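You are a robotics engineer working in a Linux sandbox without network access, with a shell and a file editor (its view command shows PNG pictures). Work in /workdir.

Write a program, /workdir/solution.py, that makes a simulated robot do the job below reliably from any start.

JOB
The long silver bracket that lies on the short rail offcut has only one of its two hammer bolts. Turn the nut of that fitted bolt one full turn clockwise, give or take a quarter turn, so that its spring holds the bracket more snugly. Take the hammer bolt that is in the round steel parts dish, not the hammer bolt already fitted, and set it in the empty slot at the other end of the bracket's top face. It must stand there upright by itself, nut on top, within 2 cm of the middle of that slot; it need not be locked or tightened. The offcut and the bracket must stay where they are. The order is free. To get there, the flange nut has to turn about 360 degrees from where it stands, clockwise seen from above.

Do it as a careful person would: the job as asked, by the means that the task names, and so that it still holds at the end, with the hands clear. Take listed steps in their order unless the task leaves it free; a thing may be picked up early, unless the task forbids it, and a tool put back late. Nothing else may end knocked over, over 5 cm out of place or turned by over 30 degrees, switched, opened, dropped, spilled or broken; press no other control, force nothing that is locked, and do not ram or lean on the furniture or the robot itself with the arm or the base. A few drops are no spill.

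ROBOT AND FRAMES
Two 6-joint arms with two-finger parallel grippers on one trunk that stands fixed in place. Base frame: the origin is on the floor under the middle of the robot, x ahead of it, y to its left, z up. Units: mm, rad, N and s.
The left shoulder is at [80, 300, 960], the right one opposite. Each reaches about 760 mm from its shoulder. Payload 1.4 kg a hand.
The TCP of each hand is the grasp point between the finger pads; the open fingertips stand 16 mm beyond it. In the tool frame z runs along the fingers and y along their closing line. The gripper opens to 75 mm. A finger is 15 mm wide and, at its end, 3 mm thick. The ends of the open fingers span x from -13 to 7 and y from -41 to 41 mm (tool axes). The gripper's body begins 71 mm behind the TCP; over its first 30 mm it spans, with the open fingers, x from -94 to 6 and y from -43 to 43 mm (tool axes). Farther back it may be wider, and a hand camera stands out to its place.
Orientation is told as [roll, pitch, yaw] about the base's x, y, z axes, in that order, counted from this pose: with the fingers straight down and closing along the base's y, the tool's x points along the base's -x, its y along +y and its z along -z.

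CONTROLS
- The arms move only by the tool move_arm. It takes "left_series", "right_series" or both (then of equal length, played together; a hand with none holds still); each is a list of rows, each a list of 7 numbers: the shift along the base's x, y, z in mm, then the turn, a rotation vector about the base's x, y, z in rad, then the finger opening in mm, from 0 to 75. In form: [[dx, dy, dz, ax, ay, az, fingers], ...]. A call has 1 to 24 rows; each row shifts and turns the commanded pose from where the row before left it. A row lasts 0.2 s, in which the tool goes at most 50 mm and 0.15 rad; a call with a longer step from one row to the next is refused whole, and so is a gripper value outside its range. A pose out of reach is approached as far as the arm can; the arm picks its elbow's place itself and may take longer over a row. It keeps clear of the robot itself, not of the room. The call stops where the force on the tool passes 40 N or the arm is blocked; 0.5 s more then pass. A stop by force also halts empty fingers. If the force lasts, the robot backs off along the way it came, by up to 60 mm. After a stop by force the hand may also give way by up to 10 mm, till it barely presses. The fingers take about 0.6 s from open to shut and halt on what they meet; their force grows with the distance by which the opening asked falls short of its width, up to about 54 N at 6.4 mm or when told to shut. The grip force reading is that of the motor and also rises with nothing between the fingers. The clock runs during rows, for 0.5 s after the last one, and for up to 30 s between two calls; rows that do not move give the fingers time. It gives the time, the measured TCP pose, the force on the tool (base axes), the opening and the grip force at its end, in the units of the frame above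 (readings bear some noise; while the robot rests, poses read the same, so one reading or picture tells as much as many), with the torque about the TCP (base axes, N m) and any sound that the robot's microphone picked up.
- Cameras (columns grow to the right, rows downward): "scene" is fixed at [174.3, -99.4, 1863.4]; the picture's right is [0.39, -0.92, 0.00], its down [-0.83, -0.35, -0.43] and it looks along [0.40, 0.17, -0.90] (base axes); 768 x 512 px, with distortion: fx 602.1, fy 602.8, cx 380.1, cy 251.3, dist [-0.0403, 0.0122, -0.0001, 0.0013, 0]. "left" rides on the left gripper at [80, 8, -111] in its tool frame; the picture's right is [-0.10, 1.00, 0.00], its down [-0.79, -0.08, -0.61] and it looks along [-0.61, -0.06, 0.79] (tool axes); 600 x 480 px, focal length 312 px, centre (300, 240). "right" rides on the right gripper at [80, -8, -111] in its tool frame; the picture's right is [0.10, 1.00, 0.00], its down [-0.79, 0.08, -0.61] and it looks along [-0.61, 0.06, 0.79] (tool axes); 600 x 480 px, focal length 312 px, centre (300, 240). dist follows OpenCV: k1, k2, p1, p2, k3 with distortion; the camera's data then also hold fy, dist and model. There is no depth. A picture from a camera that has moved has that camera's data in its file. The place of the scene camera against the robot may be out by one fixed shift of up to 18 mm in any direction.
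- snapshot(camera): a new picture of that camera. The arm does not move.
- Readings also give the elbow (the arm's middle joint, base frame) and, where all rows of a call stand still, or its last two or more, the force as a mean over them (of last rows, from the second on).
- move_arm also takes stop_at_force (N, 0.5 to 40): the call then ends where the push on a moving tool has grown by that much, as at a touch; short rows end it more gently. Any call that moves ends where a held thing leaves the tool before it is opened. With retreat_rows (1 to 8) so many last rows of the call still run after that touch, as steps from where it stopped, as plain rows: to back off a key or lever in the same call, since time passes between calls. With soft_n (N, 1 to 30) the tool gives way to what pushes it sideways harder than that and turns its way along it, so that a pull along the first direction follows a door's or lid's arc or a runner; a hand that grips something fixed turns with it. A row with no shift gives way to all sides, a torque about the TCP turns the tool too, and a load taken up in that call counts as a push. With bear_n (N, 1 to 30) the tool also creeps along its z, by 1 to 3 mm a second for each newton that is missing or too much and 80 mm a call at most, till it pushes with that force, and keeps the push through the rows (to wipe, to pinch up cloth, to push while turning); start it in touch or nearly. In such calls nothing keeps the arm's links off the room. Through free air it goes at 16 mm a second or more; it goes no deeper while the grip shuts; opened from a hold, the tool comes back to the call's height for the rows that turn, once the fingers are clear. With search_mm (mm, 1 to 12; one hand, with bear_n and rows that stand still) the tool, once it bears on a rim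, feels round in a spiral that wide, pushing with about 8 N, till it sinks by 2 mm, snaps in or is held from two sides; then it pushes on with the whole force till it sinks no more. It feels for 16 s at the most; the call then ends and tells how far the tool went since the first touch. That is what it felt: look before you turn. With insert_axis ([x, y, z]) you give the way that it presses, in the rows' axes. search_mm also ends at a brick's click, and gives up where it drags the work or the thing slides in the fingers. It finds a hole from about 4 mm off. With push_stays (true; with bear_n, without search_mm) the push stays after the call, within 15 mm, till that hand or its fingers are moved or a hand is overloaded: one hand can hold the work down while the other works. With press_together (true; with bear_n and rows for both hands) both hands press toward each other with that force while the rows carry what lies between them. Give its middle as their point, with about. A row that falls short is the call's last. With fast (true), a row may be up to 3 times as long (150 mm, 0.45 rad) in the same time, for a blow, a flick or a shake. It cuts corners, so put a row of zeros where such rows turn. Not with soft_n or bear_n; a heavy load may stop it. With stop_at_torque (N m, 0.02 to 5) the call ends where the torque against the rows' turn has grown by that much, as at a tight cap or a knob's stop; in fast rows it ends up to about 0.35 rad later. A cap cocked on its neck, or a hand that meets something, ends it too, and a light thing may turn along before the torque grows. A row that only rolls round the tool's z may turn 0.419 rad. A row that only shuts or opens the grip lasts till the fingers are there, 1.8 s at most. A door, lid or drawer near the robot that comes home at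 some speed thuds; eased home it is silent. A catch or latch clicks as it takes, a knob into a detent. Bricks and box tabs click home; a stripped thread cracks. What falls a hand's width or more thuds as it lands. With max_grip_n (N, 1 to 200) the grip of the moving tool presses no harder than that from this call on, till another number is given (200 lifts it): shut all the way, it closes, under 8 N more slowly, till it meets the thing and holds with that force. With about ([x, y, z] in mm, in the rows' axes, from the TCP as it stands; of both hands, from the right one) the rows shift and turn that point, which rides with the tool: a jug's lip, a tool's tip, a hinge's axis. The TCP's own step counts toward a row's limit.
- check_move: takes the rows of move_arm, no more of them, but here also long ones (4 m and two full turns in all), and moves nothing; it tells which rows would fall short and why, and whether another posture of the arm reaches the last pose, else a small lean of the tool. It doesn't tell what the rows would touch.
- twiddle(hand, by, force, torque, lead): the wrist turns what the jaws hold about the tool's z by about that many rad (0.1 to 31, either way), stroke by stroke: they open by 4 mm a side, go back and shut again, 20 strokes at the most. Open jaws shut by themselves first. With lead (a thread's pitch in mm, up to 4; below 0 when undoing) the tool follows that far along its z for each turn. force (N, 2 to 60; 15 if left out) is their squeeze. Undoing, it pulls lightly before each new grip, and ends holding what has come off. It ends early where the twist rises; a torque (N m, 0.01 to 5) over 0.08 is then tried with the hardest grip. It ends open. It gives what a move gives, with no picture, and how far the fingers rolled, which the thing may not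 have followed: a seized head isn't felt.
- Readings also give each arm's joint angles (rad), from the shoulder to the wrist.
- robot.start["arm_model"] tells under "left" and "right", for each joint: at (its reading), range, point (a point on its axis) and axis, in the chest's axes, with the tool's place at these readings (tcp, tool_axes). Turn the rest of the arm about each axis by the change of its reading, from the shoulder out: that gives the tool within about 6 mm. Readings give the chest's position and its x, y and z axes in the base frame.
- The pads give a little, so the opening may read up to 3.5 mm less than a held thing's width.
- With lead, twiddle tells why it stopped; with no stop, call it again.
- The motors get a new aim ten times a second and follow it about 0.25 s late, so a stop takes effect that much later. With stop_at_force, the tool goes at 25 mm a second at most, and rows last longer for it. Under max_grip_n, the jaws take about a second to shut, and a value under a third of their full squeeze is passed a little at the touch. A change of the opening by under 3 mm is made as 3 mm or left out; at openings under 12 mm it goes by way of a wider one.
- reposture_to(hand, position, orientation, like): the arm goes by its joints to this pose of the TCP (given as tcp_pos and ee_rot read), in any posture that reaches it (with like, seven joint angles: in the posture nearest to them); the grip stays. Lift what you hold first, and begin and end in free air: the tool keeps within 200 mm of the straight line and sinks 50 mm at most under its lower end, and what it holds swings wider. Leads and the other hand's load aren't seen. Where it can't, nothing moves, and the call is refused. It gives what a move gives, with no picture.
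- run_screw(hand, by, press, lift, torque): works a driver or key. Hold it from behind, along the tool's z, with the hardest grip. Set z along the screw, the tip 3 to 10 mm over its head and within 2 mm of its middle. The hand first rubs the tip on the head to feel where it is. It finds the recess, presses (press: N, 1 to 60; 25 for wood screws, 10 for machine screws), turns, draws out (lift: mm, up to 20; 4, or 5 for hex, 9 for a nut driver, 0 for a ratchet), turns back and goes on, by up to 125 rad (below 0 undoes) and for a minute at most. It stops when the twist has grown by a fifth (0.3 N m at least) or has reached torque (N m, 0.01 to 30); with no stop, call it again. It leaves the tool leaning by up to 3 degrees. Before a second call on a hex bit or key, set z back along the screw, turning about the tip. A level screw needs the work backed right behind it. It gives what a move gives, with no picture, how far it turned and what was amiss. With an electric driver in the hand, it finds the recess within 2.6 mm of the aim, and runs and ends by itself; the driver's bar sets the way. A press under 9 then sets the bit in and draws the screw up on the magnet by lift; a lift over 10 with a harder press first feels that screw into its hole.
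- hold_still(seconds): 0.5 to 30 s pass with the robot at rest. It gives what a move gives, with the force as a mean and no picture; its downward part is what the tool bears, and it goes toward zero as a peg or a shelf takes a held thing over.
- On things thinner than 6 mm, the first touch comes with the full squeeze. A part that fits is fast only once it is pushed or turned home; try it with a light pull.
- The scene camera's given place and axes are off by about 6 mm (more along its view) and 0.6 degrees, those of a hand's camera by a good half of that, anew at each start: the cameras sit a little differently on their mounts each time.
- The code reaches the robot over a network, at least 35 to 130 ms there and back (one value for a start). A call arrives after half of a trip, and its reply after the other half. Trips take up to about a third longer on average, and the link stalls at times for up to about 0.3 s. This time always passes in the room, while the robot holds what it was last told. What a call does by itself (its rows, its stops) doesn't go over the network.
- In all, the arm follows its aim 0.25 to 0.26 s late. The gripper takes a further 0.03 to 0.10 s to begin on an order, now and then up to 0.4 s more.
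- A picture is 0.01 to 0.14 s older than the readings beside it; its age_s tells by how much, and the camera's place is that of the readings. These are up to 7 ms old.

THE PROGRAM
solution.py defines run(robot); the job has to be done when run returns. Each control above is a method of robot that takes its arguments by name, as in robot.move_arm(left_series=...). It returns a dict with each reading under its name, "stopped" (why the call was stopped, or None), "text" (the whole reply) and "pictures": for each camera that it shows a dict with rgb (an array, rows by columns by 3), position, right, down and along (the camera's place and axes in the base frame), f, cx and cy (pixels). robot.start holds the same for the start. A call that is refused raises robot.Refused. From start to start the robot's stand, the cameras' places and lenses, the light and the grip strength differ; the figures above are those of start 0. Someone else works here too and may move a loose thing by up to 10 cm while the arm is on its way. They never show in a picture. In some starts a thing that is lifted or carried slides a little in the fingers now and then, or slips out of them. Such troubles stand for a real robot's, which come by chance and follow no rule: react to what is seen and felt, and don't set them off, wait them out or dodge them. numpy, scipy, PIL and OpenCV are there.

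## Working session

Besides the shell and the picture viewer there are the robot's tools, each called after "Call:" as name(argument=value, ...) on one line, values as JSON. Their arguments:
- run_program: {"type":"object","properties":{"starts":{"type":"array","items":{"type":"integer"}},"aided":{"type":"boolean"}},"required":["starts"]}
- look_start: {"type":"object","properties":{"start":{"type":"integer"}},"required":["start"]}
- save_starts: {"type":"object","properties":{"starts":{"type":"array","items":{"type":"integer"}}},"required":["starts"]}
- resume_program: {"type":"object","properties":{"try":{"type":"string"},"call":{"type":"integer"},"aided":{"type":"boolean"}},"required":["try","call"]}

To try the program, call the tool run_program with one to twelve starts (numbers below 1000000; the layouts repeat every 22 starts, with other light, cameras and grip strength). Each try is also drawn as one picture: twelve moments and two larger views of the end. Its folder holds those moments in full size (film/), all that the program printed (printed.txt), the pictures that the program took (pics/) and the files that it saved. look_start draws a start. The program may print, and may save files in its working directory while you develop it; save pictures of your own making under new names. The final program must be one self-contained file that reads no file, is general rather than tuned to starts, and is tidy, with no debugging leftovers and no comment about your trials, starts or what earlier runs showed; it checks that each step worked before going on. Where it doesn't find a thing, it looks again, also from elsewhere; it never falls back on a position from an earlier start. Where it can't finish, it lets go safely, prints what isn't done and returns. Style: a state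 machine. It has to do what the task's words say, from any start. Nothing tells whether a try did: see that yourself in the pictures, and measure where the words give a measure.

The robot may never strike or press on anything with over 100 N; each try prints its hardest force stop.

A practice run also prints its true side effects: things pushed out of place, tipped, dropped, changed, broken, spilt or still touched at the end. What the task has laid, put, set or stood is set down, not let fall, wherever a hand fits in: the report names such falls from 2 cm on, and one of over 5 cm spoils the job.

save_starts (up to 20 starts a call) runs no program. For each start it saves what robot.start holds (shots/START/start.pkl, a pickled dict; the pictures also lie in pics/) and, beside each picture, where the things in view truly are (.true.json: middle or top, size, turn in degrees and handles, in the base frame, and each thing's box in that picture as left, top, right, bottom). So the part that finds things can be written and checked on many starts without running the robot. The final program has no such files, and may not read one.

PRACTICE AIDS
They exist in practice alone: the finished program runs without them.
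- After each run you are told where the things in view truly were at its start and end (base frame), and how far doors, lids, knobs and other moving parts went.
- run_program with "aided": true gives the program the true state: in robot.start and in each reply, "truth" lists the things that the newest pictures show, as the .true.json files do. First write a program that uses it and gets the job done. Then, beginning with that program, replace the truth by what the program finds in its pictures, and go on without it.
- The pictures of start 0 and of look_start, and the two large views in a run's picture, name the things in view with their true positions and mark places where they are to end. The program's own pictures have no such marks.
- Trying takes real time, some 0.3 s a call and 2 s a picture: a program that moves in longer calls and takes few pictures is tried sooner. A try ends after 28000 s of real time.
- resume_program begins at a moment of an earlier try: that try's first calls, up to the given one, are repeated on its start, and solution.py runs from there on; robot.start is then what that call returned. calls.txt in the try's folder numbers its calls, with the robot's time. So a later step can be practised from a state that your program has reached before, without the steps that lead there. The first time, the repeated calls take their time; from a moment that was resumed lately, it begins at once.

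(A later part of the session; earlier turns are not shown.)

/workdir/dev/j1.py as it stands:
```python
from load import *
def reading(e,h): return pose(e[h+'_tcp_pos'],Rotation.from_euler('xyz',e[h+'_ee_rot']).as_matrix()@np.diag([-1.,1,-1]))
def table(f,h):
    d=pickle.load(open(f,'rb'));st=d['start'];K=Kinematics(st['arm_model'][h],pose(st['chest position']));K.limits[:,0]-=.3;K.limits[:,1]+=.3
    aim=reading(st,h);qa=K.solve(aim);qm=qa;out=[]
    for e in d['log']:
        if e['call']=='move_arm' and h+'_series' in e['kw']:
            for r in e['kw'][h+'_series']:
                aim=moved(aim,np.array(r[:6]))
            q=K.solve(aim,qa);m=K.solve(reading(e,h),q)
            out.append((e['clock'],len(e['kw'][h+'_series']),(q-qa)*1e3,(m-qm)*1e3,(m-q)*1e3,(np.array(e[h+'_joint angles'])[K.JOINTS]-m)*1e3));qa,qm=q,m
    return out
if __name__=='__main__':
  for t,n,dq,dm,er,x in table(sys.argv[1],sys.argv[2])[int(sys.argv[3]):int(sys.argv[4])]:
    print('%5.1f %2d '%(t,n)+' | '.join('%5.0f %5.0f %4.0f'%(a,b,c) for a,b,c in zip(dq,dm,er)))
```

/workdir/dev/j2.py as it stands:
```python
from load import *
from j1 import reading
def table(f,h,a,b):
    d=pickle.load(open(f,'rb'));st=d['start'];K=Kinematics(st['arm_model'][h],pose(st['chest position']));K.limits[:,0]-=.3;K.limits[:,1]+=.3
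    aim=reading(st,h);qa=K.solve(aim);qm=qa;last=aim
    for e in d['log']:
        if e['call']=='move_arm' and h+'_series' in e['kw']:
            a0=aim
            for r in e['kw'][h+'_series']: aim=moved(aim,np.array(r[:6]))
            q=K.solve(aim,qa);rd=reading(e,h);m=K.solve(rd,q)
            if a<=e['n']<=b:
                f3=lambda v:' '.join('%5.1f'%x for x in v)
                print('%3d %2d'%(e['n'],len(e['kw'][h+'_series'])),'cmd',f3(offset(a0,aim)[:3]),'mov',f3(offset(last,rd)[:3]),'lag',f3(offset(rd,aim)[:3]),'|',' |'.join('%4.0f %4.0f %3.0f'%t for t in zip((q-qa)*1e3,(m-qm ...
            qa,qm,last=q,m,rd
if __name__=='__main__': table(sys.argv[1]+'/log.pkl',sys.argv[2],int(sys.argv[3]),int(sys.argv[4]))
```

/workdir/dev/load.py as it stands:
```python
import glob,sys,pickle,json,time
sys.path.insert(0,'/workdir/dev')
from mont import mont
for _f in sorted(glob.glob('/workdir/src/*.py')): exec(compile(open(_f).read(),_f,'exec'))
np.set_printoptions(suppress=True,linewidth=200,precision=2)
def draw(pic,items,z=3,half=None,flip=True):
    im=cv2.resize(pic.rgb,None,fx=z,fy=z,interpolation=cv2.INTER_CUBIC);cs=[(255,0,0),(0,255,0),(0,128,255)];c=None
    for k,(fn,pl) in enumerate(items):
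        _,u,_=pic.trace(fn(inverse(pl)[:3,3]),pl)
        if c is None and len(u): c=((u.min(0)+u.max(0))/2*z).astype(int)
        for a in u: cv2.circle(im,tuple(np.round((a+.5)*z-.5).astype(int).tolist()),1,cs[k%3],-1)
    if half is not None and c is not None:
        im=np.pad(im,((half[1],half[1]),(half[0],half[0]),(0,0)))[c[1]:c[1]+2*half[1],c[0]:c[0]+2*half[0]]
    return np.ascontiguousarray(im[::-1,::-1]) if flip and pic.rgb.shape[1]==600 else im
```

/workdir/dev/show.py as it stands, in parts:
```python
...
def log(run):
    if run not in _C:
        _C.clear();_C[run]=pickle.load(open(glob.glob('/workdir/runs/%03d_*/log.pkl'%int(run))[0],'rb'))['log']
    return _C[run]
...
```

Call:
run_program(starts=[0,1,2,3,4,5], aided=true)

```text
start 0: the program ran to its end; ended at 164 s after 118 calls; force stops 0; side effects: none; picture: runs/014_start0/film.png
truly, at the start (base frame, mm): flange nut middle [585.0, 212.0, 976.0], turned to 0.0 degrees (shut 0.0, open 1438.0); hammer bolt middle [610.0, -70.0, 890.0], turned 180.0 degrees; long bracket middle [569.0, 162.0, 916.0], turned 90.0 degrees; rail offcut middle [585.0, 212.0, 900.0], turned 90.0 degrees; hammer bolt middle [585.0, 212.0, 962.0], turned -180.0 degrees; sprung washer middle [585.0, 212.0, 961.0], slid to 11.0 (shut 0.0, open 18.0); sprung washer middle [610.0, -70.0, 878.0], slid to -0.0 (shut 0.0, open 18.0); flange nut middle [610.0, -70.0, 904.0], turned to 0.0 degrees (shut 0.0, open 1438.0); steel parts dish middle [610.0, -70.0, 871.0], turned 180.0 degrees; ring spanner middle [797.0, 304.0, 854.0], turned -168.0 degrees; marker pen middle [810.0, 220.0, 859.0], turned -155.0 degrees; short bracket middle [770.0, 80.0, 856.0], turned -110.0 degrees
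truly, at the end (base frame, mm): flange nut middle [585.0, 212.0, 974.0], turned to 348.6 degrees (shut 0.0, open 1438.0); hammer bolt middle [610.0, -70.0, 890.0], turned 180.0 degrees; long bracket middle [569.0, 162.0, 916.0], turned 90.0 degrees; flange nut middle [610.0, -70.0, 904.0], turned to 0.0 degrees (shut 0.0, open 1438.0); sprung washer middle [610.0, -70.0, 878.0], slid to -0.0 (shut 0.0, open 18.0); steel parts dish middle [610.0, -70.0, 871.0], turned 180.0 degrees; short bracket middle [770.0, 80.0, 856.0], turned -110.0 degrees; sprung washer middle [585.0, 212.0, 961.0], slid to 11.0 (shut 0.0, open 18.0); hammer bolt middle [585.0, 212.0, 962.0], turned -180.0 degrees; rail offcut middle [585.0, 212.0, 900.0], turned 90.0 degrees; marker pen middle [810.0, 220.0, 859.0], turned -155.0 degrees; ring spanner middle [797.0, 304.0, 854.0], turned -168.0 degrees
truly, parts that move: flange nut turns from 0 (shut) to 1438 (open) degrees: 0 at the start, 0 to 86.5 on the way, 86.5 at the end; sprung washer slides from 0 (shut) to 18 (open) mm: 11 at the start, -0 to 11.1 on the way, 11 at the end; flange nut turns from 0 (shut) to 1438 (open) degrees: 0 at the start, 0 to 0 on the way, 0 at the end; flange nut turns from 0 (shut) to 1438 (open) degrees: 115.8 at the start, 115.8 to 289.9 on the way, 289.6 at the end; flange nut turns from 0 (shut) to 1438 (open) degrees: 319 at the start, 319 to 348.6 on the way, 348.6 at the end; flange nut turns from 0 (shut) to 1438 (open) degrees: 348.6 at the start, 348.6 to 348.6 on the way, 348.6 at the end
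Not done: the spare bolt is not where it was

start 1: the program ran to its end; ended at 170 s after 121 calls; force stops 0; side effects: none; picture: runs/014_start1/film.png
truly, at the start (base frame, mm): flange nut middle [535.0, 112.0, 976.0], turned to 0.0 degrees (shut 0.0, open 1438.0); hammer bolt middle [560.0, -170.0, 890.0], turned 180.0 degrees; long bracket middle [519.0, 62.0, 916.0], turned 90.0 degrees; sprung washer middle [560.0, -170.0, 878.0], slid to -0.0 (shut 0.0, open 18.0); flange nut middle [560.0, -170.0, 904.0], turned to 0.0 degrees (shut 0.0, open 1438.0); steel parts dish middle [560.0, -170.0, 871.0], turned 180.0 degrees; rail offcut middle [535.0, 112.0, 900.0], turned 90.0 degrees; hammer bolt middle [535.0, 112.0, 962.0], turned -180.0 degrees; sprung washer middle [535.0, 112.0, 961.0], slid to 11.0 (shut 0.0, open 18.0); short bracket middle [720.0, -20.0, 856.0], turned -110.0 degrees; ring spanner middle [747.0, 204.0, 854.0], turned -168.0 degrees
truly, at the end (base frame, mm): flange nut middle [535.0, 111.0, 974.0], turned to 356.6 degrees (shut 0.0, open 1438.0); hammer bolt middle [534.0, 12.0, 976.0], turned -180.0 degrees; long bracket middle [520.0, 62.0, 916.0], turned 90.0 degrees; sprung washer middle [535.0, 111.0, 961.0], slid to 11.0 (shut 0.0, open 18.0); hammer bolt middle [535.0, 111.0, 962.0], turned -180.0 degrees; rail offcut middle [536.0, 112.0, 900.0], turned 90.0 degrees; steel parts dish middle [560.0, -170.0, 871.0], turned -180.0 degrees; flange nut middle [534.0, 12.0, 990.0], turned to 0.0 degrees (shut 0.0, open 1438.0); sprung washer middle [534.0, 12.0, 964.0], slid to -0.0 (shut 0.0, open 18.0)
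truly, parts that move: flange nut turns from 0 (shut) to 1438 (open) degrees: 0 at the start, 0 to 85.3 on the way, 85.3 at the end; sprung washer slides from 0 (shut) to 18 (open) mm: -0 at the start, -0 to 11 on the way, -0 at the end; flange nut turns from 0 (shut) to 1438 (open) degrees: 0 at the start, 0 to 0 on the way, 0 at the end; flange nut turns from 0 (shut) to 1438 (open) degrees: 115.1 at the start, 115.1 to 295.1 on the way, 295.1 at the end; flange nut turns from 0 (shut) to 1438 (open) degrees: 115.5 at the start, 115.5 to 173.9 on the way, 173.9 at the end; flange nut turns from 0 (shut) to 1438 (open) degrees: 176.5 at the start, 176.5 to 235.7 on the way, 235.7 at the end; flange nut turns from 0 (shut) to 1438 (open) degrees: 298.7 at the start, 298.7 to 298.7 on the way, 298.7 at the end; flange nut turns from 0 (shut) to 1438 (open) degrees: 326.6 at the start, 326.6 to 356.6 on the way, 356.6 at the end

start 2: the program ran to its end; ended at 163 s after 111 calls; force stops 0; side effects: none; picture: runs/014_start2/film.png
truly, at the start (base frame, mm): flange nut middle [535.0, 162.0, 976.0], turned to 0.0 degrees (shut 0.0, open 1438.0); hammer bolt middle [560.0, -120.0, 890.0], turned 180.0 degrees; long bracket middle [519.0, 112.0, 916.0], turned 90.0 degrees; sprung washer middle [560.0, -120.0, 878.0], slid to -0.0 (shut 0.0, open 18.0); flange nut middle [560.0, -120.0, 904.0], turned to 0.0 degrees (shut 0.0, open 1438.0); steel parts dish middle [560.0, -120.0, 871.0], turned 180.0 degrees; rail offcut middle [535.0, 162.0, 900.0], turned 90.0 degrees; hammer bolt middle [535.0, 162.0, 962.0], turned -180.0 degrees; sprung washer middle [535.0, 162.0, 961.0], slid to 11.0 (shut 0.0, open 18.0); ring spanner middle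 [747.0, 254.0, 854.0], turned -168.0 degrees
truly, at the end (base frame, mm): flange nut middle [535.0, 162.0, 974.0], turned to 339.4 degrees (shut 0.0, open 1438.0); hammer bolt middle [532.0, 62.0, 976.0], turned 179.0 degrees; long bracket middle [519.0, 112.0, 916.0], turned 90.0 degrees; sprung washer middle [535.0, 162.0, 961.0], slid to 11.0 (shut 0.0, open 18.0); hammer bolt middle [535.0, 162.0, 962.0], turned -178.0 degrees; rail offcut middle [535.0, 162.0, 900.0], turned 90.0 degrees; flange nut middle [532.0, 62.0, 990.0], turned to 0.1 degrees (shut 0.0, open 1438.0); sprung washer middle [532.0, 62.0, 964.0], slid to -0.0 (shut 0.0, open 18.0); steel parts dish middle [560.0, -120.0, 871.0], turned 180.0 degrees
truly, parts that move: flange nut turns from 0 (shut) to 1438 (open) degrees: 0 at the start, 0 to 86.2 on the way, 86.2 at the end; sprung washer slides from 0 (shut) to 18 (open) mm: -0 at the start, -0 to 11 on the way, -0 at the end; flange nut turns from 0 (shut) to 1438 (open) degrees: 0 at the start, 0 to 0 on the way, 0 at the end; flange nut turns from 0 (shut) to 1438 (open) degrees: 115.7 at the start, 114.8 to 284.1 on the way, 279.2 at the end; flange nut turns from 0 (shut) to 1438 (open) degrees: 309.4 at the start, 309.4 to 339.4 on the way, 339.4 at the end; flange nut turns from 0 (shut) to 1438 (open) degrees: 0 at the start, 0 to 0 on the way, 0 at the end; flange nut turns from 0 (shut) to 1438 (open) degrees: 0 at the start, 0 to 0 on the way, 0 at the end; flange nut turns from 0 (shut) to 1438 (open) degrees: 0 at the start, 0 to 0 on the way, 0 at the end

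start 3: the program ran to its end; ended at 126 s after 89 calls; force stops 0; side effects: none; picture: runs/014_start3/film.png
truly, at the start (base frame, mm): flange nut middle [585.0, 212.0, 976.0], turned to 0.0 degrees (shut 0.0, open 1438.0); hammer bolt middle [610.0, -70.0, 890.0], turned 180.0 degrees; long bracket middle [569.0, 162.0, 916.0], turned 90.0 degrees; rail offcut middle [585.0, 212.0, 900.0], turned 90.0 degrees; hammer bolt middle [585.0, 212.0, 962.0], turned -180.0 degrees; sprung washer middle [585.0, 212.0, 961.0], slid to 11.0 (shut 0.0, open 18.0); sprung washer middle [610.0, -70.0, 878.0], slid to -0.0 (shut 0.0, open 18.0); flange nut middle [610.0, -70.0, 904.0], turned to 0.0 degrees (shut 0.0, open 1438.0); steel parts dish middle [610.0, -70.0, 871.0], turned 180.0 degrees; ring spanner middle [797.0, 304.0, 854.0], turned -168.0 degrees; marker pen middle [810.0, 220.0, 859.0], turned -155.0 degrees; short bracket middle [770.0, 80.0, 856.0], turned -110.0 degrees
truly, at the end (base frame, mm): flange nut middle [585.0, 212.0, 974.0], turned to 360.1 degrees (shut 0.0, open 1438.0); hammer bolt middle [610.0, -70.0, 890.0], turned 180.0 degrees; long bracket middle [570.0, 162.0, 916.0], turned 90.0 degrees; flange nut middle [610.0, -70.0, 904.0], turned to 0.0 degrees (shut 0.0, open 1438.0); sprung washer middle [610.0, -70.0, 878.0], slid to -0.0 (shut 0.0, open 18.0); steel parts dish middle [610.0, -70.0, 871.0], turned 180.0 degrees; short bracket middle [770.0, 80.0, 856.0], turned -110.0 degrees; sprung washer middle [585.0, 212.0, 961.0], slid to 11.0 (shut 0.0, open 18.0); hammer bolt middle [585.0, 212.0, 962.0], turned -178.0 degrees; rail offcut middle [586.0, 212.0, 900.0], turned 90.0 degrees; marker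 pen middle [810.0, 220.0, 859.0], turned -155.0 degrees; ring spanner middle [797.0, 304.0, 854.0], turned -168.0 degrees
truly, parts that move: flange nut turns from 0 (shut) to 1438 (open) degrees: 0 at the start, 0 to 83.8 on the way, 83.8 at the end; sprung washer slides from 0 (shut) to 18 (open) mm: 11 at the start, -0 to 11 on the way, 11 at the end; flange nut turns from 0 (shut) to 1438 (open) degrees: 0 at the start, 0 to 0 on the way, 0 at the end; flange nut turns from 0 (shut) to 1438 (open) degrees: 113.7 at the start, 113.7 to 299.6 on the way, 299.6 at the end; flange nut turns from 0 (shut) to 1438 (open) degrees: 114.5 at the start, 114.5 to 173.9 on the way, 173.9 at the end; flange nut turns from 0 (shut) to 1438 (open) degrees: 329.7 at the start, 329.7 to 360.1 on the way, 360.1 at the end
Not done: the spare bolt is not where it was

start 4: the program ran to its end; ended at 99 s after 62 calls; force stops 1, the hardest at 40 N; side effects: none; picture: runs/014_start4/film.png
truly, at the start (base frame, mm): flange nut middle [535.0, 112.0, 976.0], turned to 0.0 degrees (shut 0.0, open 1438.0); hammer bolt middle [560.0, -170.0, 890.0], turned 180.0 degrees; long bracket middle [519.0, 62.0, 916.0], turned 90.0 degrees; sprung washer middle [560.0, -170.0, 878.0], slid to -0.0 (shut 0.0, open 18.0); flange nut middle [560.0, -170.0, 904.0], turned to 0.0 degrees (shut 0.0, open 1438.0); steel parts dish middle [560.0, -170.0, 871.0], turned 180.0 degrees; rail offcut middle [535.0, 112.0, 900.0], turned 90.0 degrees; hammer bolt middle [535.0, 112.0, 962.0], turned -180.0 degrees; sprung washer middle [535.0, 112.0, 961.0], slid to 11.0 (shut 0.0, open 18.0); short bracket middle [720.0, -20.0, 856.0], turned -110.0 degrees
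truly, at the end (base frame, mm): flange nut middle [534.0, 113.0, 975.0], turned to 112.1 degrees (shut 0.0, open 1438.0); hammer bolt middle [560.0, -170.0, 890.0], turned 180.0 degrees; long bracket middle [519.0, 62.0, 916.0], turned 90.0 degrees; sprung washer middle [534.0, 113.0, 961.0], slid to 11.0 (shut 0.0, open 18.0); hammer bolt middle [534.0, 113.0, 962.0], turned -175.0 degrees; rail offcut middle [535.0, 112.0, 900.0], turned 90.0 degrees; sprung washer middle [560.0, -170.0, 878.0], slid to -0.0 (shut 0.0, open 18.0); flange nut middle [560.0, -170.0, 904.0], turned to 0.0 degrees (shut 0.0, open 1438.0); steel parts dish middle [560.0, -170.0, 871.0], turned 180.0 degrees; short bracket middle [720.0, -20.0, 856.0], turned -110.0 degrees; marker pen middle [760.0, 120.0, 859.0], turned -155.0 degrees; ring spanner middle [747.0, 204.0, 854.0], turned -168.0 degrees
truly, parts that move: flange nut turns from 0 (shut) to 1438 (open) degrees: 0 at the start, 0 to 84.3 on the way, 84.3 at the end; sprung washer slides from 0 (shut) to 18 (open) mm: -0 at the start, -0 to 11 on the way, -0 at the end; flange nut turns from 0 (shut) to 1438 (open) degrees: 0 at the start, 0 to 0 on the way, 0 at the end; flange nut turns from 0 (shut) to 1438 (open) degrees: 113.9 at the start, 113.9 to 113.9 on the way, 113.9 at the end; flange nut turns from 0 (shut) to 1438 (open) degrees: 113.9 at the start, 113.4 to 113.9 on the way, 113.4 at the end; flange nut turns from 0 (shut) to 1438 (open) degrees: 112.9 at the start, 112.9 to 112.9 on the way, 112.9 at the end; flange nut turns from 0 (shut) to 1438 (open) degrees: 112.9 at the start, 112.9 to 112.9 on the way, 112.9 at the end; flange nut turns from 0 (shut) to 1438 (open) degrees: 112.1 at the start, 112.1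 to 112.1 on the way, 112.1 at the end
Not done: the fingers do not get the nut by its flats

start 5: the program ran to its end; ended at 173 s after 121 calls; force stops 0; side effects: none; picture: runs/014_start5/film.png
truly, at the start (base frame, mm): flange nut middle [535.0, 162.0, 976.0], turned to 0.0 degrees (shut 0.0, open 1438.0); hammer bolt middle [560.0, -120.0, 890.0], turned 180.0 degrees; long bracket middle [519.0, 112.0, 916.0], turned 90.0 degrees; sprung washer middle [560.0, -120.0, 878.0], slid to -0.0 (shut 0.0, open 18.0); flange nut middle [560.0, -120.0, 904.0], turned to 0.0 degrees (shut 0.0, open 1438.0); steel parts dish middle [560.0, -120.0, 871.0], turned 180.0 degrees; rail offcut middle [535.0, 162.0, 900.0], turned 90.0 degrees; hammer bolt middle [535.0, 162.0, 962.0], turned -180.0 degrees; sprung washer middle [535.0, 162.0, 961.0], slid to 11.0 (shut 0.0, open 18.0); ring spanner middle [747.0, 254.0, 854.0], turned -168.0 degrees
truly, at the end (base frame, mm): flange nut middle [534.0, 163.0, 974.0], turned to 373.0 degrees (shut 0.0, open 1438.0); hammer bolt middle [533.0, 62.0, 976.0], turned 178.0 degrees; long bracket middle [519.0, 112.0, 916.0], turned 90.0 degrees; sprung washer middle [534.0, 163.0, 961.0], slid to 11.0 (shut 0.0, open 18.0); hammer bolt middle [534.0, 163.0, 962.0], turned -162.0 degrees; rail offcut middle [535.0, 162.0, 900.0], turned 90.0 degrees; flange nut middle [533.0, 62.0, 990.0], turned to 0.9 degrees (shut 0.0, open 1438.0); sprung washer middle [533.0, 62.0, 964.0], slid to -0.0 (shut 0.0, open 18.0); steel parts dish middle [560.0, -120.0, 871.0], turned -180.0 degrees
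truly, parts that move: flange nut turns from 0 (shut) to 1438 (open) degrees: 0 at the start, 0 to 86.4 on the way, 86.4 at the end; sprung washer slides from 0 (shut) to 18 (open) mm: -0 at the start, -0 to 11 on the way, -0 at the end; flange nut turns from 0 (shut) to 1438 (open) degrees: 0 at the start, 0 to 0 on the way, 0 at the end; flange nut turns from 0 (shut) to 1438 (open) degrees: 116.2 at the start, 116.2 to 116.2 on the way, 116.2 at the end; flange nut turns from 0 (shut) to 1438 (open) degrees: 118.5 at the start, 118.5 to 306.2 on the way, 306.2 at the end; flange nut turns from 0 (shut) to 1438 (open) degrees: 184.9 at the start, 184.9 to 306.2 on the way, 306.2 at the end; flange nut turns from 0 (shut) to 1438 (open) degrees: 313 at the start, 313 to 373 on the way, 373 at the end; flange nut turns from 0 (shut) to 1438 (open) degrees: 0.1 at the start, 0.1 to 0.1 on the way, 0.1 at the end
```

```bash
cd /workdir; for d in $(ls -d runs/* | tail -6); do echo $d; grep -E "AT SLOT|hover|grip |plan|turns|final|STOP|lifted" $d/notes.txt | grep -v "grip 16.8" | cut -c1-190; done
```

```text
runs/014_start0
[13] grip 16.70
[23] grip 24.50
[29] grip 16.70
[43] grip 16.70
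[56] grip 16.70
[69] grip 16.70
[82] grip 16.70
[99] turns 0.01 14.00
[99] plan right 61.00 14.01
runs/014_start1
[14] grip 16.90
[23] grip 16.70
[31] grip 16.70
[44] grip 16.70
[56] grip 16.70
[71] grip 16.60
[87] turns -0.00 12.00
[87] plan right 40.00 12.00
[87] plan right 46.00 72.00
[97] grip 16.70
[100] lifted 16.70 [([555.0, -171.0, 926.0], -179.0, 3)]
[103] AT SLOT [-19.22  -1.61  20.86] [14.67 -1.3  23.34] [-1.13 -4.19  0.51] F [-5.  -5.1 -4.9] [([529.0, 11.0, 1006.0], -179.0, 5)]
[106] AT SLOT [-21.71  -0.78   0.38] [12.23 -0.59  2.1 ] [-1.02 -2.88  0.32] F [4.6 4.9 1.8] [([527.0, 11.0, 985.0], -180.0, 4)]
[109] hover [-18.12  -0.24   5.39]
[112] AT SLOT [-17.13   0.93  -7.27] [16.76  0.77 -4.81] [ 0.3  -4.15 -0.23] F [5.2 4.  2. ] [([532.0, 13.0, 978.0], -180.0, 6)]
[115] AT SLOT [-18.53   0.09  -7.08] [15.38 -0.21 -4.95] [ 0.22 -3.57 -0.49] F [-5.4 -3.4 -2.7] [([531.0, 12.0, 978.0], -180.0, 6)]
[119] final [ 0.56  0.11 -8.06] [([534.0, 12.0, 976.0], -180.0, 0)]
runs/014_start2
[77] turns 0.01 10.00
[77] plan right 46.00 10.01
[77] plan right 52.00 70.01
[90] lifted 16.80 [([555.0, -121.0, 926.0], 180.0, 3)]
[93] AT SLOT [-18.75  -3.76  21.41] [15.15 -3.09 23.94] [-1.14 -4.24  1.05] F [-3.5 -3.2 -2.5] [([529.0, 59.0, 1006.0], -179.0, 3)]
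[96] AT SLOT [-20.03  -2.69  -0.19] [13.92 -2.39  1.75] [-0.95 -3.24  0.45] F [6.3 5.8 3.1] [([529.0, 60.0, 984.0], 180.0, 2)]
[99] hover [-16.42  -1.31  -0.46]
[102] AT SLOT [-16.68   0.3   -8.22] [17.2   0.52 -5.35] [ 0.37 -4.79  0.35] F [4.3 5.  2.6] [([531.0, 62.0, 977.0], 179.0, 3)]
[105] AT SLOT [-16.78   0.38  -8.18] [17.11  0.68 -5.36] [ 0.46 -4.71  0.49] F [2.6 2.7 2.1] [([532.0, 62.0, 977.0], 179.0, 3)]
[109] final [-0.15  0.1  -7.81] [([532.0, 62.0, 976.0], 179.0, 0)]
runs/014_start3
[80] turns -0.01 12.00
[80] plan right 64.00 11.99
[80] plan right 64.00 71.99
runs/014_start4
[37] grip 24.60
[49] grip 24.60
[61] grip 24.60
[62] STOPPED stopped in row 1 (left hand): the force on the tool passed its limit at 40 N (the readings are from after the stop); the commanded pose is now the measured one
runs/014_start5
[12] grip 16.70
[23] grip 16.70
[33] grip 16.70
[44] grip 16.70
[54] grip 16.70
[64] grip 16.70
[81] turns 3.02 7.00
[81] plan right 46.00 10.02
[81] plan right 46.00 70.02
[95] grip 16.70
[98] lifted 16.70 [([553.0, -123.0, 925.0], 179.0, 3)]
[102] AT SLOT [-18.04  -0.41  18.1 ] [15.83 -0.03 21.18] [-0.56 -5.21  0.56] F [-5.1 -5.7 -5.2] [([528.0, 63.0, 1004.0], 178.0, 4)]
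[105] AT SLOT [-21.01  -0.08  -0.95] [12.94  0.4   1.14] [-0.75 -3.55  0.73] F [6.2 5.8 1.9] [([526.0, 63.0, 985.0], 178.0, 3)]
[108] hover [-18.25  -1.75   2.98]
[111] AT SLOT [-14.56  -0.04  -7.58] [19.31  0.07 -4.39] [ 0.09 -5.4   0.13] F [ 1.3  0.2 -0.1] [([531.0, 63.0, 979.0], 178.0, 3)]
[114] AT SLOT [-14.14   0.1   -9.4 ] [19.76  0.16 -6.43] [-0.15 -5.03  0.02] F [-0.6 -0.4 -0.8] [([532.0, 63.0, 977.0], 178.0, 3)]
[119] final [ 1.23 -0.34 -8.68] [([533.0, 62.0, 976.0], 178.0, 0)]
```

```bash
cd /workdir; tail -22 runs/014_start0/notes.txt | cut -c1-170; echo; tail -12 runs/014_start3/notes.txt| cut -c1-170; echo; tail -32 runs/014_start4/notes.txt| cut -c1-170; echo; grep -E "phase|turned|miss" runs/014_start2/notes.txt | head -24| cut -c1-150; python3 dev/j2.py runs/014_start4 left 25 62 | cut -c1-170
```

```text
[76]   err [ 1.34  0.87 -2.99] [-3.03 -2.57  1.82]
[76] phase 42.00
[81] miss [-0.18 -0.7  -0.85] [ 0.03 -0.1   0.11]
[82] grip 16.70
[82] == turn_nut
[83] turn 16.70 [-0.4 -0.7  1.3] [  1.73  -1.15 -28.97]
[84] turn 16.70 [-0.7 -0.6 -0.2] [  2.36  -2.94 -58.71]
[85] turned 352.78 [348.6, 0.0]
[85] == find_bolt
[92] rail 0.54 387
[92]   err [ 0.36 10.11 -0.82] [ 1.75 -1.22 -0.95]
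[96] dish 0.54 102 [617.01 -60.   844.5 ] [ 2.48 -1.88 -0.95]
[96] bolt 0.51 82 [613.63 -61.97 860.53]
[99] bolt 0.53 82 [614.87 -62.78 859.69]
[99] turns 0.01 14.00
[99] plan right 61.00 14.01
[99] == grip_bolt
[102] bolt 0.42 82 [614.95 -60.41 858.  ]
[105] bolt 0.41 82 [614.75 -60.16 857.07]
[108] bolt 0.26 72 [617.45 -62.75 859.59]
[108] miss [-5.64 -7.63 -5.61] [-0.12  0.82 -0.36] [([610.0, -70.0, 890.0], 180.0, 0)]
[118] bolt 0.25 72 [616.07 -62.18 858.99]

[73] rail 0.59 449
[73]   err [ 0.8  -2.6  -8.05] [-5.76 -1.45  1.93]
[77] dish 0.67 100 [614.6  -71.79 843.81] [-4.27 -1.04  1.93]
[77] bolt 0.55 82 [612.48 -72.34 858.96]
[80] bolt 0.57 82 [610.6  -72.3  860.95]
[80] turns -0.01 12.00
[80] plan right 64.00 11.99
[80] plan right 64.00 71.99
[80] == grip_bolt
[83] bolt 0.43 82 [610.51 -68.91 861.83]
[86] bolt 0.40 82 [609.52 -69.37 860.63]
[89] bolt 0.16 70 [609.68 -69.53 859.33]

[13] grip 16.80
[13] == turn_nut
[14] turn 16.80 [-1.8  0.1  1.9] [  0.51   0.61 -28.79]
[15] turn 16.80 [ 1.1 -1.1  3.3] [ -0.02   1.73 -59.04]
[16] turned 59.04 [57.0, 0.0]
[16] == grip_nut
[20] rail 0.59 295
[20]   err [ 0.56 -0.27  0.33] [ 1.91  0.19 -1.23]
[20] phase 38.00
[21] miss [-0.18 -0.92  0.16] [-0.13 -0.19 -0.47]
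[22] grip 16.80
[22] == turn_nut
[23] turn 16.80 [ 3.8 -3.3  3.8] [  0.34   0.58 -28.64]
[24] turn 16.80 [ 2.3 -0.6  1.9] [  0.11   1.46 -58.63]
[25] turned 117.67 [113.9, 0.0]
[25] == grip_nut
[28] rail 0.57 286
[28]   err [ 0.3  -0.42  0.57] [ 1.83  0.23 -1.31]
[28] phase 46.00
[36] miss [-3.87  2.41 -6.92] [-0.12 -0.31 -0.51]
[37] grip 24.60
[40] rail 0.57 277
[40]   err [-0.01 -2.44 -0.41] [ 1.68  0.36 -1.48]
[40] phase 46.00
[48] miss [ -4.68   3.   -12.6 ] [ 0.43  0.47 -0.17]
[49] grip 24.60
[52] rail 0.52 266
[52]   err [ 0.2  -2.53 -0.  ] [ 1.73  0.37 -1.49]
[52] phase 54.00
[60] miss [ -6.87   1.   -13.89] [-0.41 -1.95 -3.95]
[61] grip 24.60
[62] STOPPED stopped in row 1 (left hand): the force on the tool passed its limit at 40 N (the readings are from after the stop); the commanded pose is now the measured o

[7] phase 32.00
[10] phase 32.00
[13] miss [-0.55  0.31  0.67] [0.08 0.21 0.06]
[17] turned 59.40 [57.7, 0.0]
[20] phase 34.00
[22] miss [ 0.16  0.23 -1.09] [ 0.09  0.15 -0.06]
[26] turned 118.52 [115.7, 0.0]
[29] phase 38.00
[34] miss [ 0.41 -0.92 -0.51] [-0.05 -0.31  0.04]
[38] turned 177.89 [172.7, 0.0]
[41] phase 42.00
[42] miss [-1.   -0.21 -0.86] [ 0.04 -0.1  -0.25]
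[46] turned 236.91 [228.0, 0.0]
[49] phase 46.00
[52] miss [-0.31 -0.39 -1.15] [ 0.15  0.22 -0.12]
[56] turned 296.14 [284.1, 0.0]
[59] phase 54.00
[61] miss [-1.22  1.3  -0.24] [-0.34 -0.67 -1.27]
[65] turned 355.49 [339.4, 0.0]
[86] miss [-0.02  0.78 -0.36] [-0.2  -0.1   0.09] [([560.0, -120.0, 890.0], 180.0, 0)]
 25  3 cmd   0.0   0.0   0.0 mov   0.2   0.3  -2.1 lag   0.2  -0.0  -1.5 |    0   -1  -2 |   0   -0   6 |   0    8  -6 |   0   -8   6 |   0   -4  -8 |   0   -7 -13
 26 14 cmd   1.3  -4.8   9.6 mov   1.5  -3.1  11.7 lag  -0.0  -1.7  -3.5 |  128  121   5 | 412  393  26 |-785 -757 -34 | 734  718  22 | 593  578   7 |1112 1094   5Traceback (most recent call last):
  File "/workdir/dev/j2.py", line 15, in <module>
    if __name__=='__main__': table(sys.argv[1]+'/log.pkl',sys.argv[2],int(sys.argv[3]),int(sys.argv[4]))
                             ~~~~~^^^^^^^^^^^^^^^^^^^^^^^^^^^^^^^^^^^^^^^^^^^^^^^^^^^^^^^^^^^^^^^^^^^^^^
  File "/workdir/dev/j2.py", line 13, in table
    print('%3d %2d'%(e['n'],len(e['kw'][h+'_series'])),'cmd',f3(offset(a0,aim)[:3]),'mov',f3(offset(last,rd)[:3]),'lag',f3(offset(rd,aim)[:3]),'|',' |'.join('%4.0f %4.0f %3.0f'%t for t in zip((q-qa)*1e3,(m-qm)*1e3,(q-m)*1e3)))
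                                                                                                                                                                                                 ~^~~
TypeError: unsupported operand type(s) for -: 'NoneType' and 'float'
```

```bash
cd /workdir; cat > dev/n1.py <<'E'
from show import *
import os
d=pickle.load(open(sys.argv[1]+'/log.pkl','rb'))
for e in d['log']:
    if e['state'] not in('grip_nut','turn_nut') or e['call']!='move_arm': continue
    T=e['truth'];b=[t for t in T if t['name']=='hammer bolt' and t['centre'][2]>950];n=[t for t in T if t['name']=='flange nut' and t['centre'][2]>950];r=[t for t in T if t['name']=='long bracket']
    print(e['n'],e['state'],e['left_opening'],e['left_ft_force'],e['left_moment'],e['left_joint angles'][3],[(t['centre'],t['yaw'],t['tilt']) for t in b],[t['now'] for t in n],[(t['centre'],t['yaw']) for t in r])
E
python3 dev/n1.py runs/014_start5 | cut -c1-200; python3 dev/show.py 1.5 150 14:105 14:108 2>&1 | tail -1; ls runs
```

```text
8 grip_nut 44.0 [-7.3, 4.8, -4.2] [-0.05, -0.03, -0.05] 1.052 [([535.0, 162.0, 962.0], -180.0, 0)] [0.0] [([519.0, 112.0, 916.0], 90.0)]
11 grip_nut 44.0 [6.1, -2.1, 1.7] [0.02, 0.09, -0.03] 1.094 [([535.0, 162.0, 962.0], -180.0, 0)] [0.0] [([519.0, 112.0, 916.0], 90.0)]
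12 grip_nut 16.7 [2.2, -0.6, 0.6] [-0.08, 0.04, -0.02] 1.094 [([535.0, 162.0, 962.0], -177.0, 0)] [0.2] [([519.0, 112.0, 916.0], 90.0)]
13 turn_nut 16.7 [8.3, -4.3, 3.8] [0.16, 0.2, 0.1] 1.339 [([535.0, 162.0, 962.0], -177.0, 0)] [28.8] [([519.0, 112.0, 916.0], 90.0)]
14 turn_nut 16.7 [0.5, -1.2, 1.2] [0.32, -0.02, 0.06] 1.353 [([535.0, 162.0, 962.0], -177.0, 0)] [59.1] [([519.0, 112.0, 916.0], 90.0)]
15 turn_nut 43.7 [-3.1, -0.7, -1.2] [0.06, -0.02, 0.02] 1.339 [([535.0, 162.0, 962.0], -177.0, 0)] [59.1] [([519.0, 112.0, 916.0], 90.0)]
16 grip_nut 43.7 [-6.1, 3.9, -3.9] [-0.06, -0.02, -0.07] 1.056 [([535.0, 162.0, 962.0], -177.0, 0)] [59.1] [([519.0, 112.0, 916.0], 90.0)]
19 grip_nut 43.7 [-5.3, 3.1, -3.1] [-0.04, 0.0, -0.06] 1.014 [([535.0, 162.0, 962.0], -177.0, 0)] [59.1] [([519.0, 112.0, 916.0], 90.0)]
20 grip_nut 43.7 [6.3, -3.1, 1.9] [-0.03, 0.02, -0.01] 1.028 [([535.0, 162.0, 962.0], -177.0, 0)] [59.1] [([519.0, 112.0, 916.0], 90.0)]
21 grip_nut 43.7 [1.7, -1.4, -0.4] [-0.04, -0.01, 0.01] 1.028 [([535.0, 162.0, 962.0], -177.0, 0)] [59.1] [([519.0, 112.0, 916.0], 90.0)]
22 grip_nut 43.7 [3.5, -2.6, -0.1] [-0.02, -0.03, -0.01] 1.028 [([535.0, 162.0, 962.0], -177.0, 0)] [59.1] [([519.0, 112.0, 916.0], 90.0)]
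23 grip_nut 16.7 [-0.6, 1.1, 0.2] [-0.01, -0.05, 0.05] 1.035 [([535.0, 162.0, 962.0], -176.0, 0)] [58.1] [([519.0, 112.0, 916.0], 90.0)]
24 turn_nut 16.7 [5.4, -3.1, 2.1] [0.1, 0.0, 0.07] 1.316 [([535.0, 162.0, 962.0], -176.0, 0)] [86.4] [([519.0, 112.0, 916.0], 90.0)]
25 turn_nut 16.7 [-2.5, -1.0, -0.4] [0.23, -0.02, 0.11] 1.351 [([535.0, 162.0, 962.0], -176.0, 0)] [116.2] [([519.0, 112.0, 916.0], 90.0)]
26 turn_nut 43.7 [-3.3, 0.6, -2.4] [0.06, -0.05, 0.03] 1.337 [([535.0, 162.0, 962.0], -176.0, 0)] [116.2] [([519.0, 112.0, 916.0], 90.0)]
27 grip_nut 43.7 [-7.0, 4.4, -3.5] [-0.03, -0.03, -0.03] 1.012 [([535.0, 162.0, 962.0], -176.0, 0)] [116.2] [([519.0, 112.0, 916.0], 90.0)]
30 grip_nut 43.7 [-0.7, 1.8, 0.4] [-0.04, 0.07, -0.07] 1.03 [([535.0, 162.0, 962.0], -176.0, 0)] [116.2] [([519.0, 112.0, 916.0], 90.0)]
31 grip_nut 43.7 [8.4, -4.5, 3.6] [0.01, 0.12, -0.02] 1.014 [([535.0, 162.0, 962.0], -176.0, 0)] [116.2] [([519.0, 112.0, 916.0], 90.0)]
32 grip_nut 43.7 [3.7, -1.7, 2.8] [0.0, 0.06, -0.03] 1.021 [([535.0, 162.0, 962.0], -176.0, 0)] [116.2] [([519.0, 112.0, 916.0], 90.0)]
33 grip_nut 16.7 [-0.5, -0.2, 0.1] [-0.07, -0.13, -0.04] 1.031 [([534.0, 163.0, 962.0], -176.0, 0)] [118.5] [([519.0, 112.0, 916.0], 90.0)]
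34 turn_nut 16.7 [4.9, -3.0, 2.5] [-0.05, -0.07, 0.09] 1.309 [([534.0, 163.0, 962.0], -176.0, 0)] [145.9] [([519.0, 112.0, 916.0], 90.0)]
35 turn_nut 16.7 [-10.2, 2.6, 0.1] [0.12, -0.24, 0.09] 1.356 [([534.0, 163.0, 962.0], -176.0, 0)] [176.3] [([519.0, 112.0, 916.0], 90.0)]
36 turn_nut 43.7 [-3.3, 0.2, -1.9] [0.04, 0.03, 0.06] 1.354 [([534.0, 163.0, 962.0], -176.0, 0)] [176.3] [([519.0, 112.0, 916.0], 90.0)]
37 grip_nut 43.7 [-10.1, 5.2, -5.5] [0.01, -0.07, -0.04] 0.993 [([534.0, 163.0, 962.0], -176.0, 0)] [176.3] [([519.0, 112.0, 916.0], 90.0)]
40 grip_nut 43.7 [5.0, -3.1, 1.9] [0.05, 0.03, 0.04] 1.162 [([534.0, 163.0, 962.0], -176.0, 0)] [176.3] [([519.0, 112.0, 916.0], 90.0)]
41 grip_nut 43.7 [-5.7, 2.3, -2.0] [-0.02, -0.04, 0.01] 1.162 [([534.0, 163.0, 962.0], -176.0, 0)] [176.3] [([519.0, 112.0, 916.0], 90.0)]
42 grip_nut 43.7 [-5.0, 2.8, -2.4] [-0.01, -0.04, 0.04] 1.162 [([534.0, 163.0, 962.0], -176.0, 0)] [176.3] [([519.0, 112.0, 916.0], 90.0)]
43 grip_nut 43.7 [-0.6, 0.3, 0.3] [-0.01, 0.02, 0.0] 1.154 [([534.0, 163.0, 962.0], -176.0, 0)] [176.3] [([519.0, 112.0, 916.0], 90.0)]
44 grip_nut 16.7 [-1.2, 0.8, -0.1] [0.09, 0.02, 0.03] 1.154 [([534.0, 162.0, 962.0], -176.0, 0)] [184.9] [([519.0, 112.0, 916.0], 90.0)]
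45 turn_nut 16.7 [3.1, -1.0, 4.0] [0.01, -0.03, 0.1] 1.356 [([534.0, 162.0, 962.0], -176.0, 0)] [214.7] [([519.0, 112.0, 916.0], 90.0)]
46 turn_nut 16.7 [-0.2, -0.8, 2.9] [0.28, -0.03, 0.11] 1.323 [([534.0, 162.0, 962.0], -176.0, 0)] [244.4] [([519.0, 112.0, 916.0], 90.0)]
47 turn_nut 43.7 [-3.5, 0.3, 0.4] [0.03, 0.08, 0.06] 1.323 [([534.0, 162.0, 962.0], -162.0, 0)] [244.5] [([519.0, 112.0, 916.0], 90.0)]
48 grip_nut 43.7 [-5.8, 4.0, -4.8] [0.02, -0.08, -0.07] 1.136 [([534.0, 162.0, 962.0], -162.0, 0)] [244.5] [([519.0, 112.0, 916.0], 90.0)]
51 grip_nut 43.7 [-6.0, 3.5, -3.1] [-0.1, 0.01, -0.08] 0.937 [([534.0, 162.0, 962.0], -162.0, 0)] [244.5] [([519.0, 112.0, 916.0], 90.0)]
52 grip_nut 43.7 [8.0, -3.1, 2.7] [-0.01, 0.1, -0.05] 0.941 [([534.0, 162.0, 962.0], -162.0, 0)] [244.5] [([519.0, 112.0, 916.0], 90.0)]
53 grip_nut 43.7 [-0.3, 0.7, -1.6] [-0.06, -0.01, -0.07] 0.942 [([534.0, 162.0, 962.0], -162.0, 0)] [244.5] [([519.0, 112.0, 916.0], 90.0)]
54 grip_nut 16.7 [-0.2, 0.6, -0.4] [0.05, -0.02, 0.01] 0.949 [([534.0, 162.0, 962.0], -162.0, 0)] [246.2] [([519.0, 112.0, 916.0], 90.0)]
55 turn_nut 16.7 [1.8, -1.4, 0.7] [0.09, -0.02, 0.11] 1.272 [([534.0, 162.0, 962.0], -162.0, 0)] [276.1] [([519.0, 112.0, 916.0], 90.0)]
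56 turn_nut 16.7 [-6.6, 0.9, 0.0] [0.14, -0.09, 0.08] 1.332 [([534.0, 162.0, 962.0], -162.0, 0)] [306.2] [([519.0, 112.0, 916.0], 90.0)]
57 turn_nut 43.7 [-3.7, 0.4, -2.6] [0.04, -0.02, 0.01] 1.328 [([534.0, 163.0, 962.0], -160.0, 0)] [306.2] [([519.0, 112.0, 916.0], 90.0)]
58 grip_nut 43.7 [-10.4, 6.7, -5.8] [-0.05, -0.05, -0.05] 0.904 [([534.0, 163.0, 962.0], -160.0, 0)] [306.2] [([519.0, 112.0, 916.0], 90.0)]
62 grip_nut 43.7 [3.0, -2.0, -0.5] [-0.01, 0.0, 0.06] 1.035 [([534.0, 163.0, 962.0], -160.0, 0)] [306.2] [([519.0, 112.0, 916.0], 90.0)]
63 grip_nut 43.7 [4.5, -2.1, 0.8] [0.02, 0.07, -0.02] 1.037 [([534.0, 163.0, 962.0], -160.0, 0)] [306.2] [([519.0, 112.0, 916.0], 90.0)]
64 grip_nut 16.7 [-2.8, 0.8, 1.1] [-0.01, -0.15, 0.02] 1.037 [([534.0, 163.0, 962.0], -160.0, 0)] [313.0] [([519.0, 112.0, 916.0], 90.0)]
65 turn_nut 16.7 [6.0, -3.1, 3.3] [0.0, 0.2, 0.09] 1.33 [([534.0, 163.0, 962.0], -160.0, 0)] [342.8] [([519.0, 112.0, 916.0], 90.0)]
66 turn_nut 16.7 [-3.9, 0.5, 0.0] [0.16, -0.04, 0.13] 1.358 [([534.0, 163.0, 962.0], -160.0, 0)] [372.9] [([519.0, 112.0, 916.0], 90.0)]
67 turn_nut 43.7 [-4.1, 0.2, -1.4] [0.03, 0.02, 0.03] 1.356 [([534.0, 163.0, 962.0], -162.0, 0)] [373.0] [([519.0, 112.0, 916.0], 90.0)]
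IndexError: list index out of range
002_start1
004_start2
005_start2
006_start2
007_start2
008_start2
009_start2
010_start2
011_start2
012_start2
013_start2
014_start0
014_start1
014_start2
014_start3
014_start4
014_start5
```

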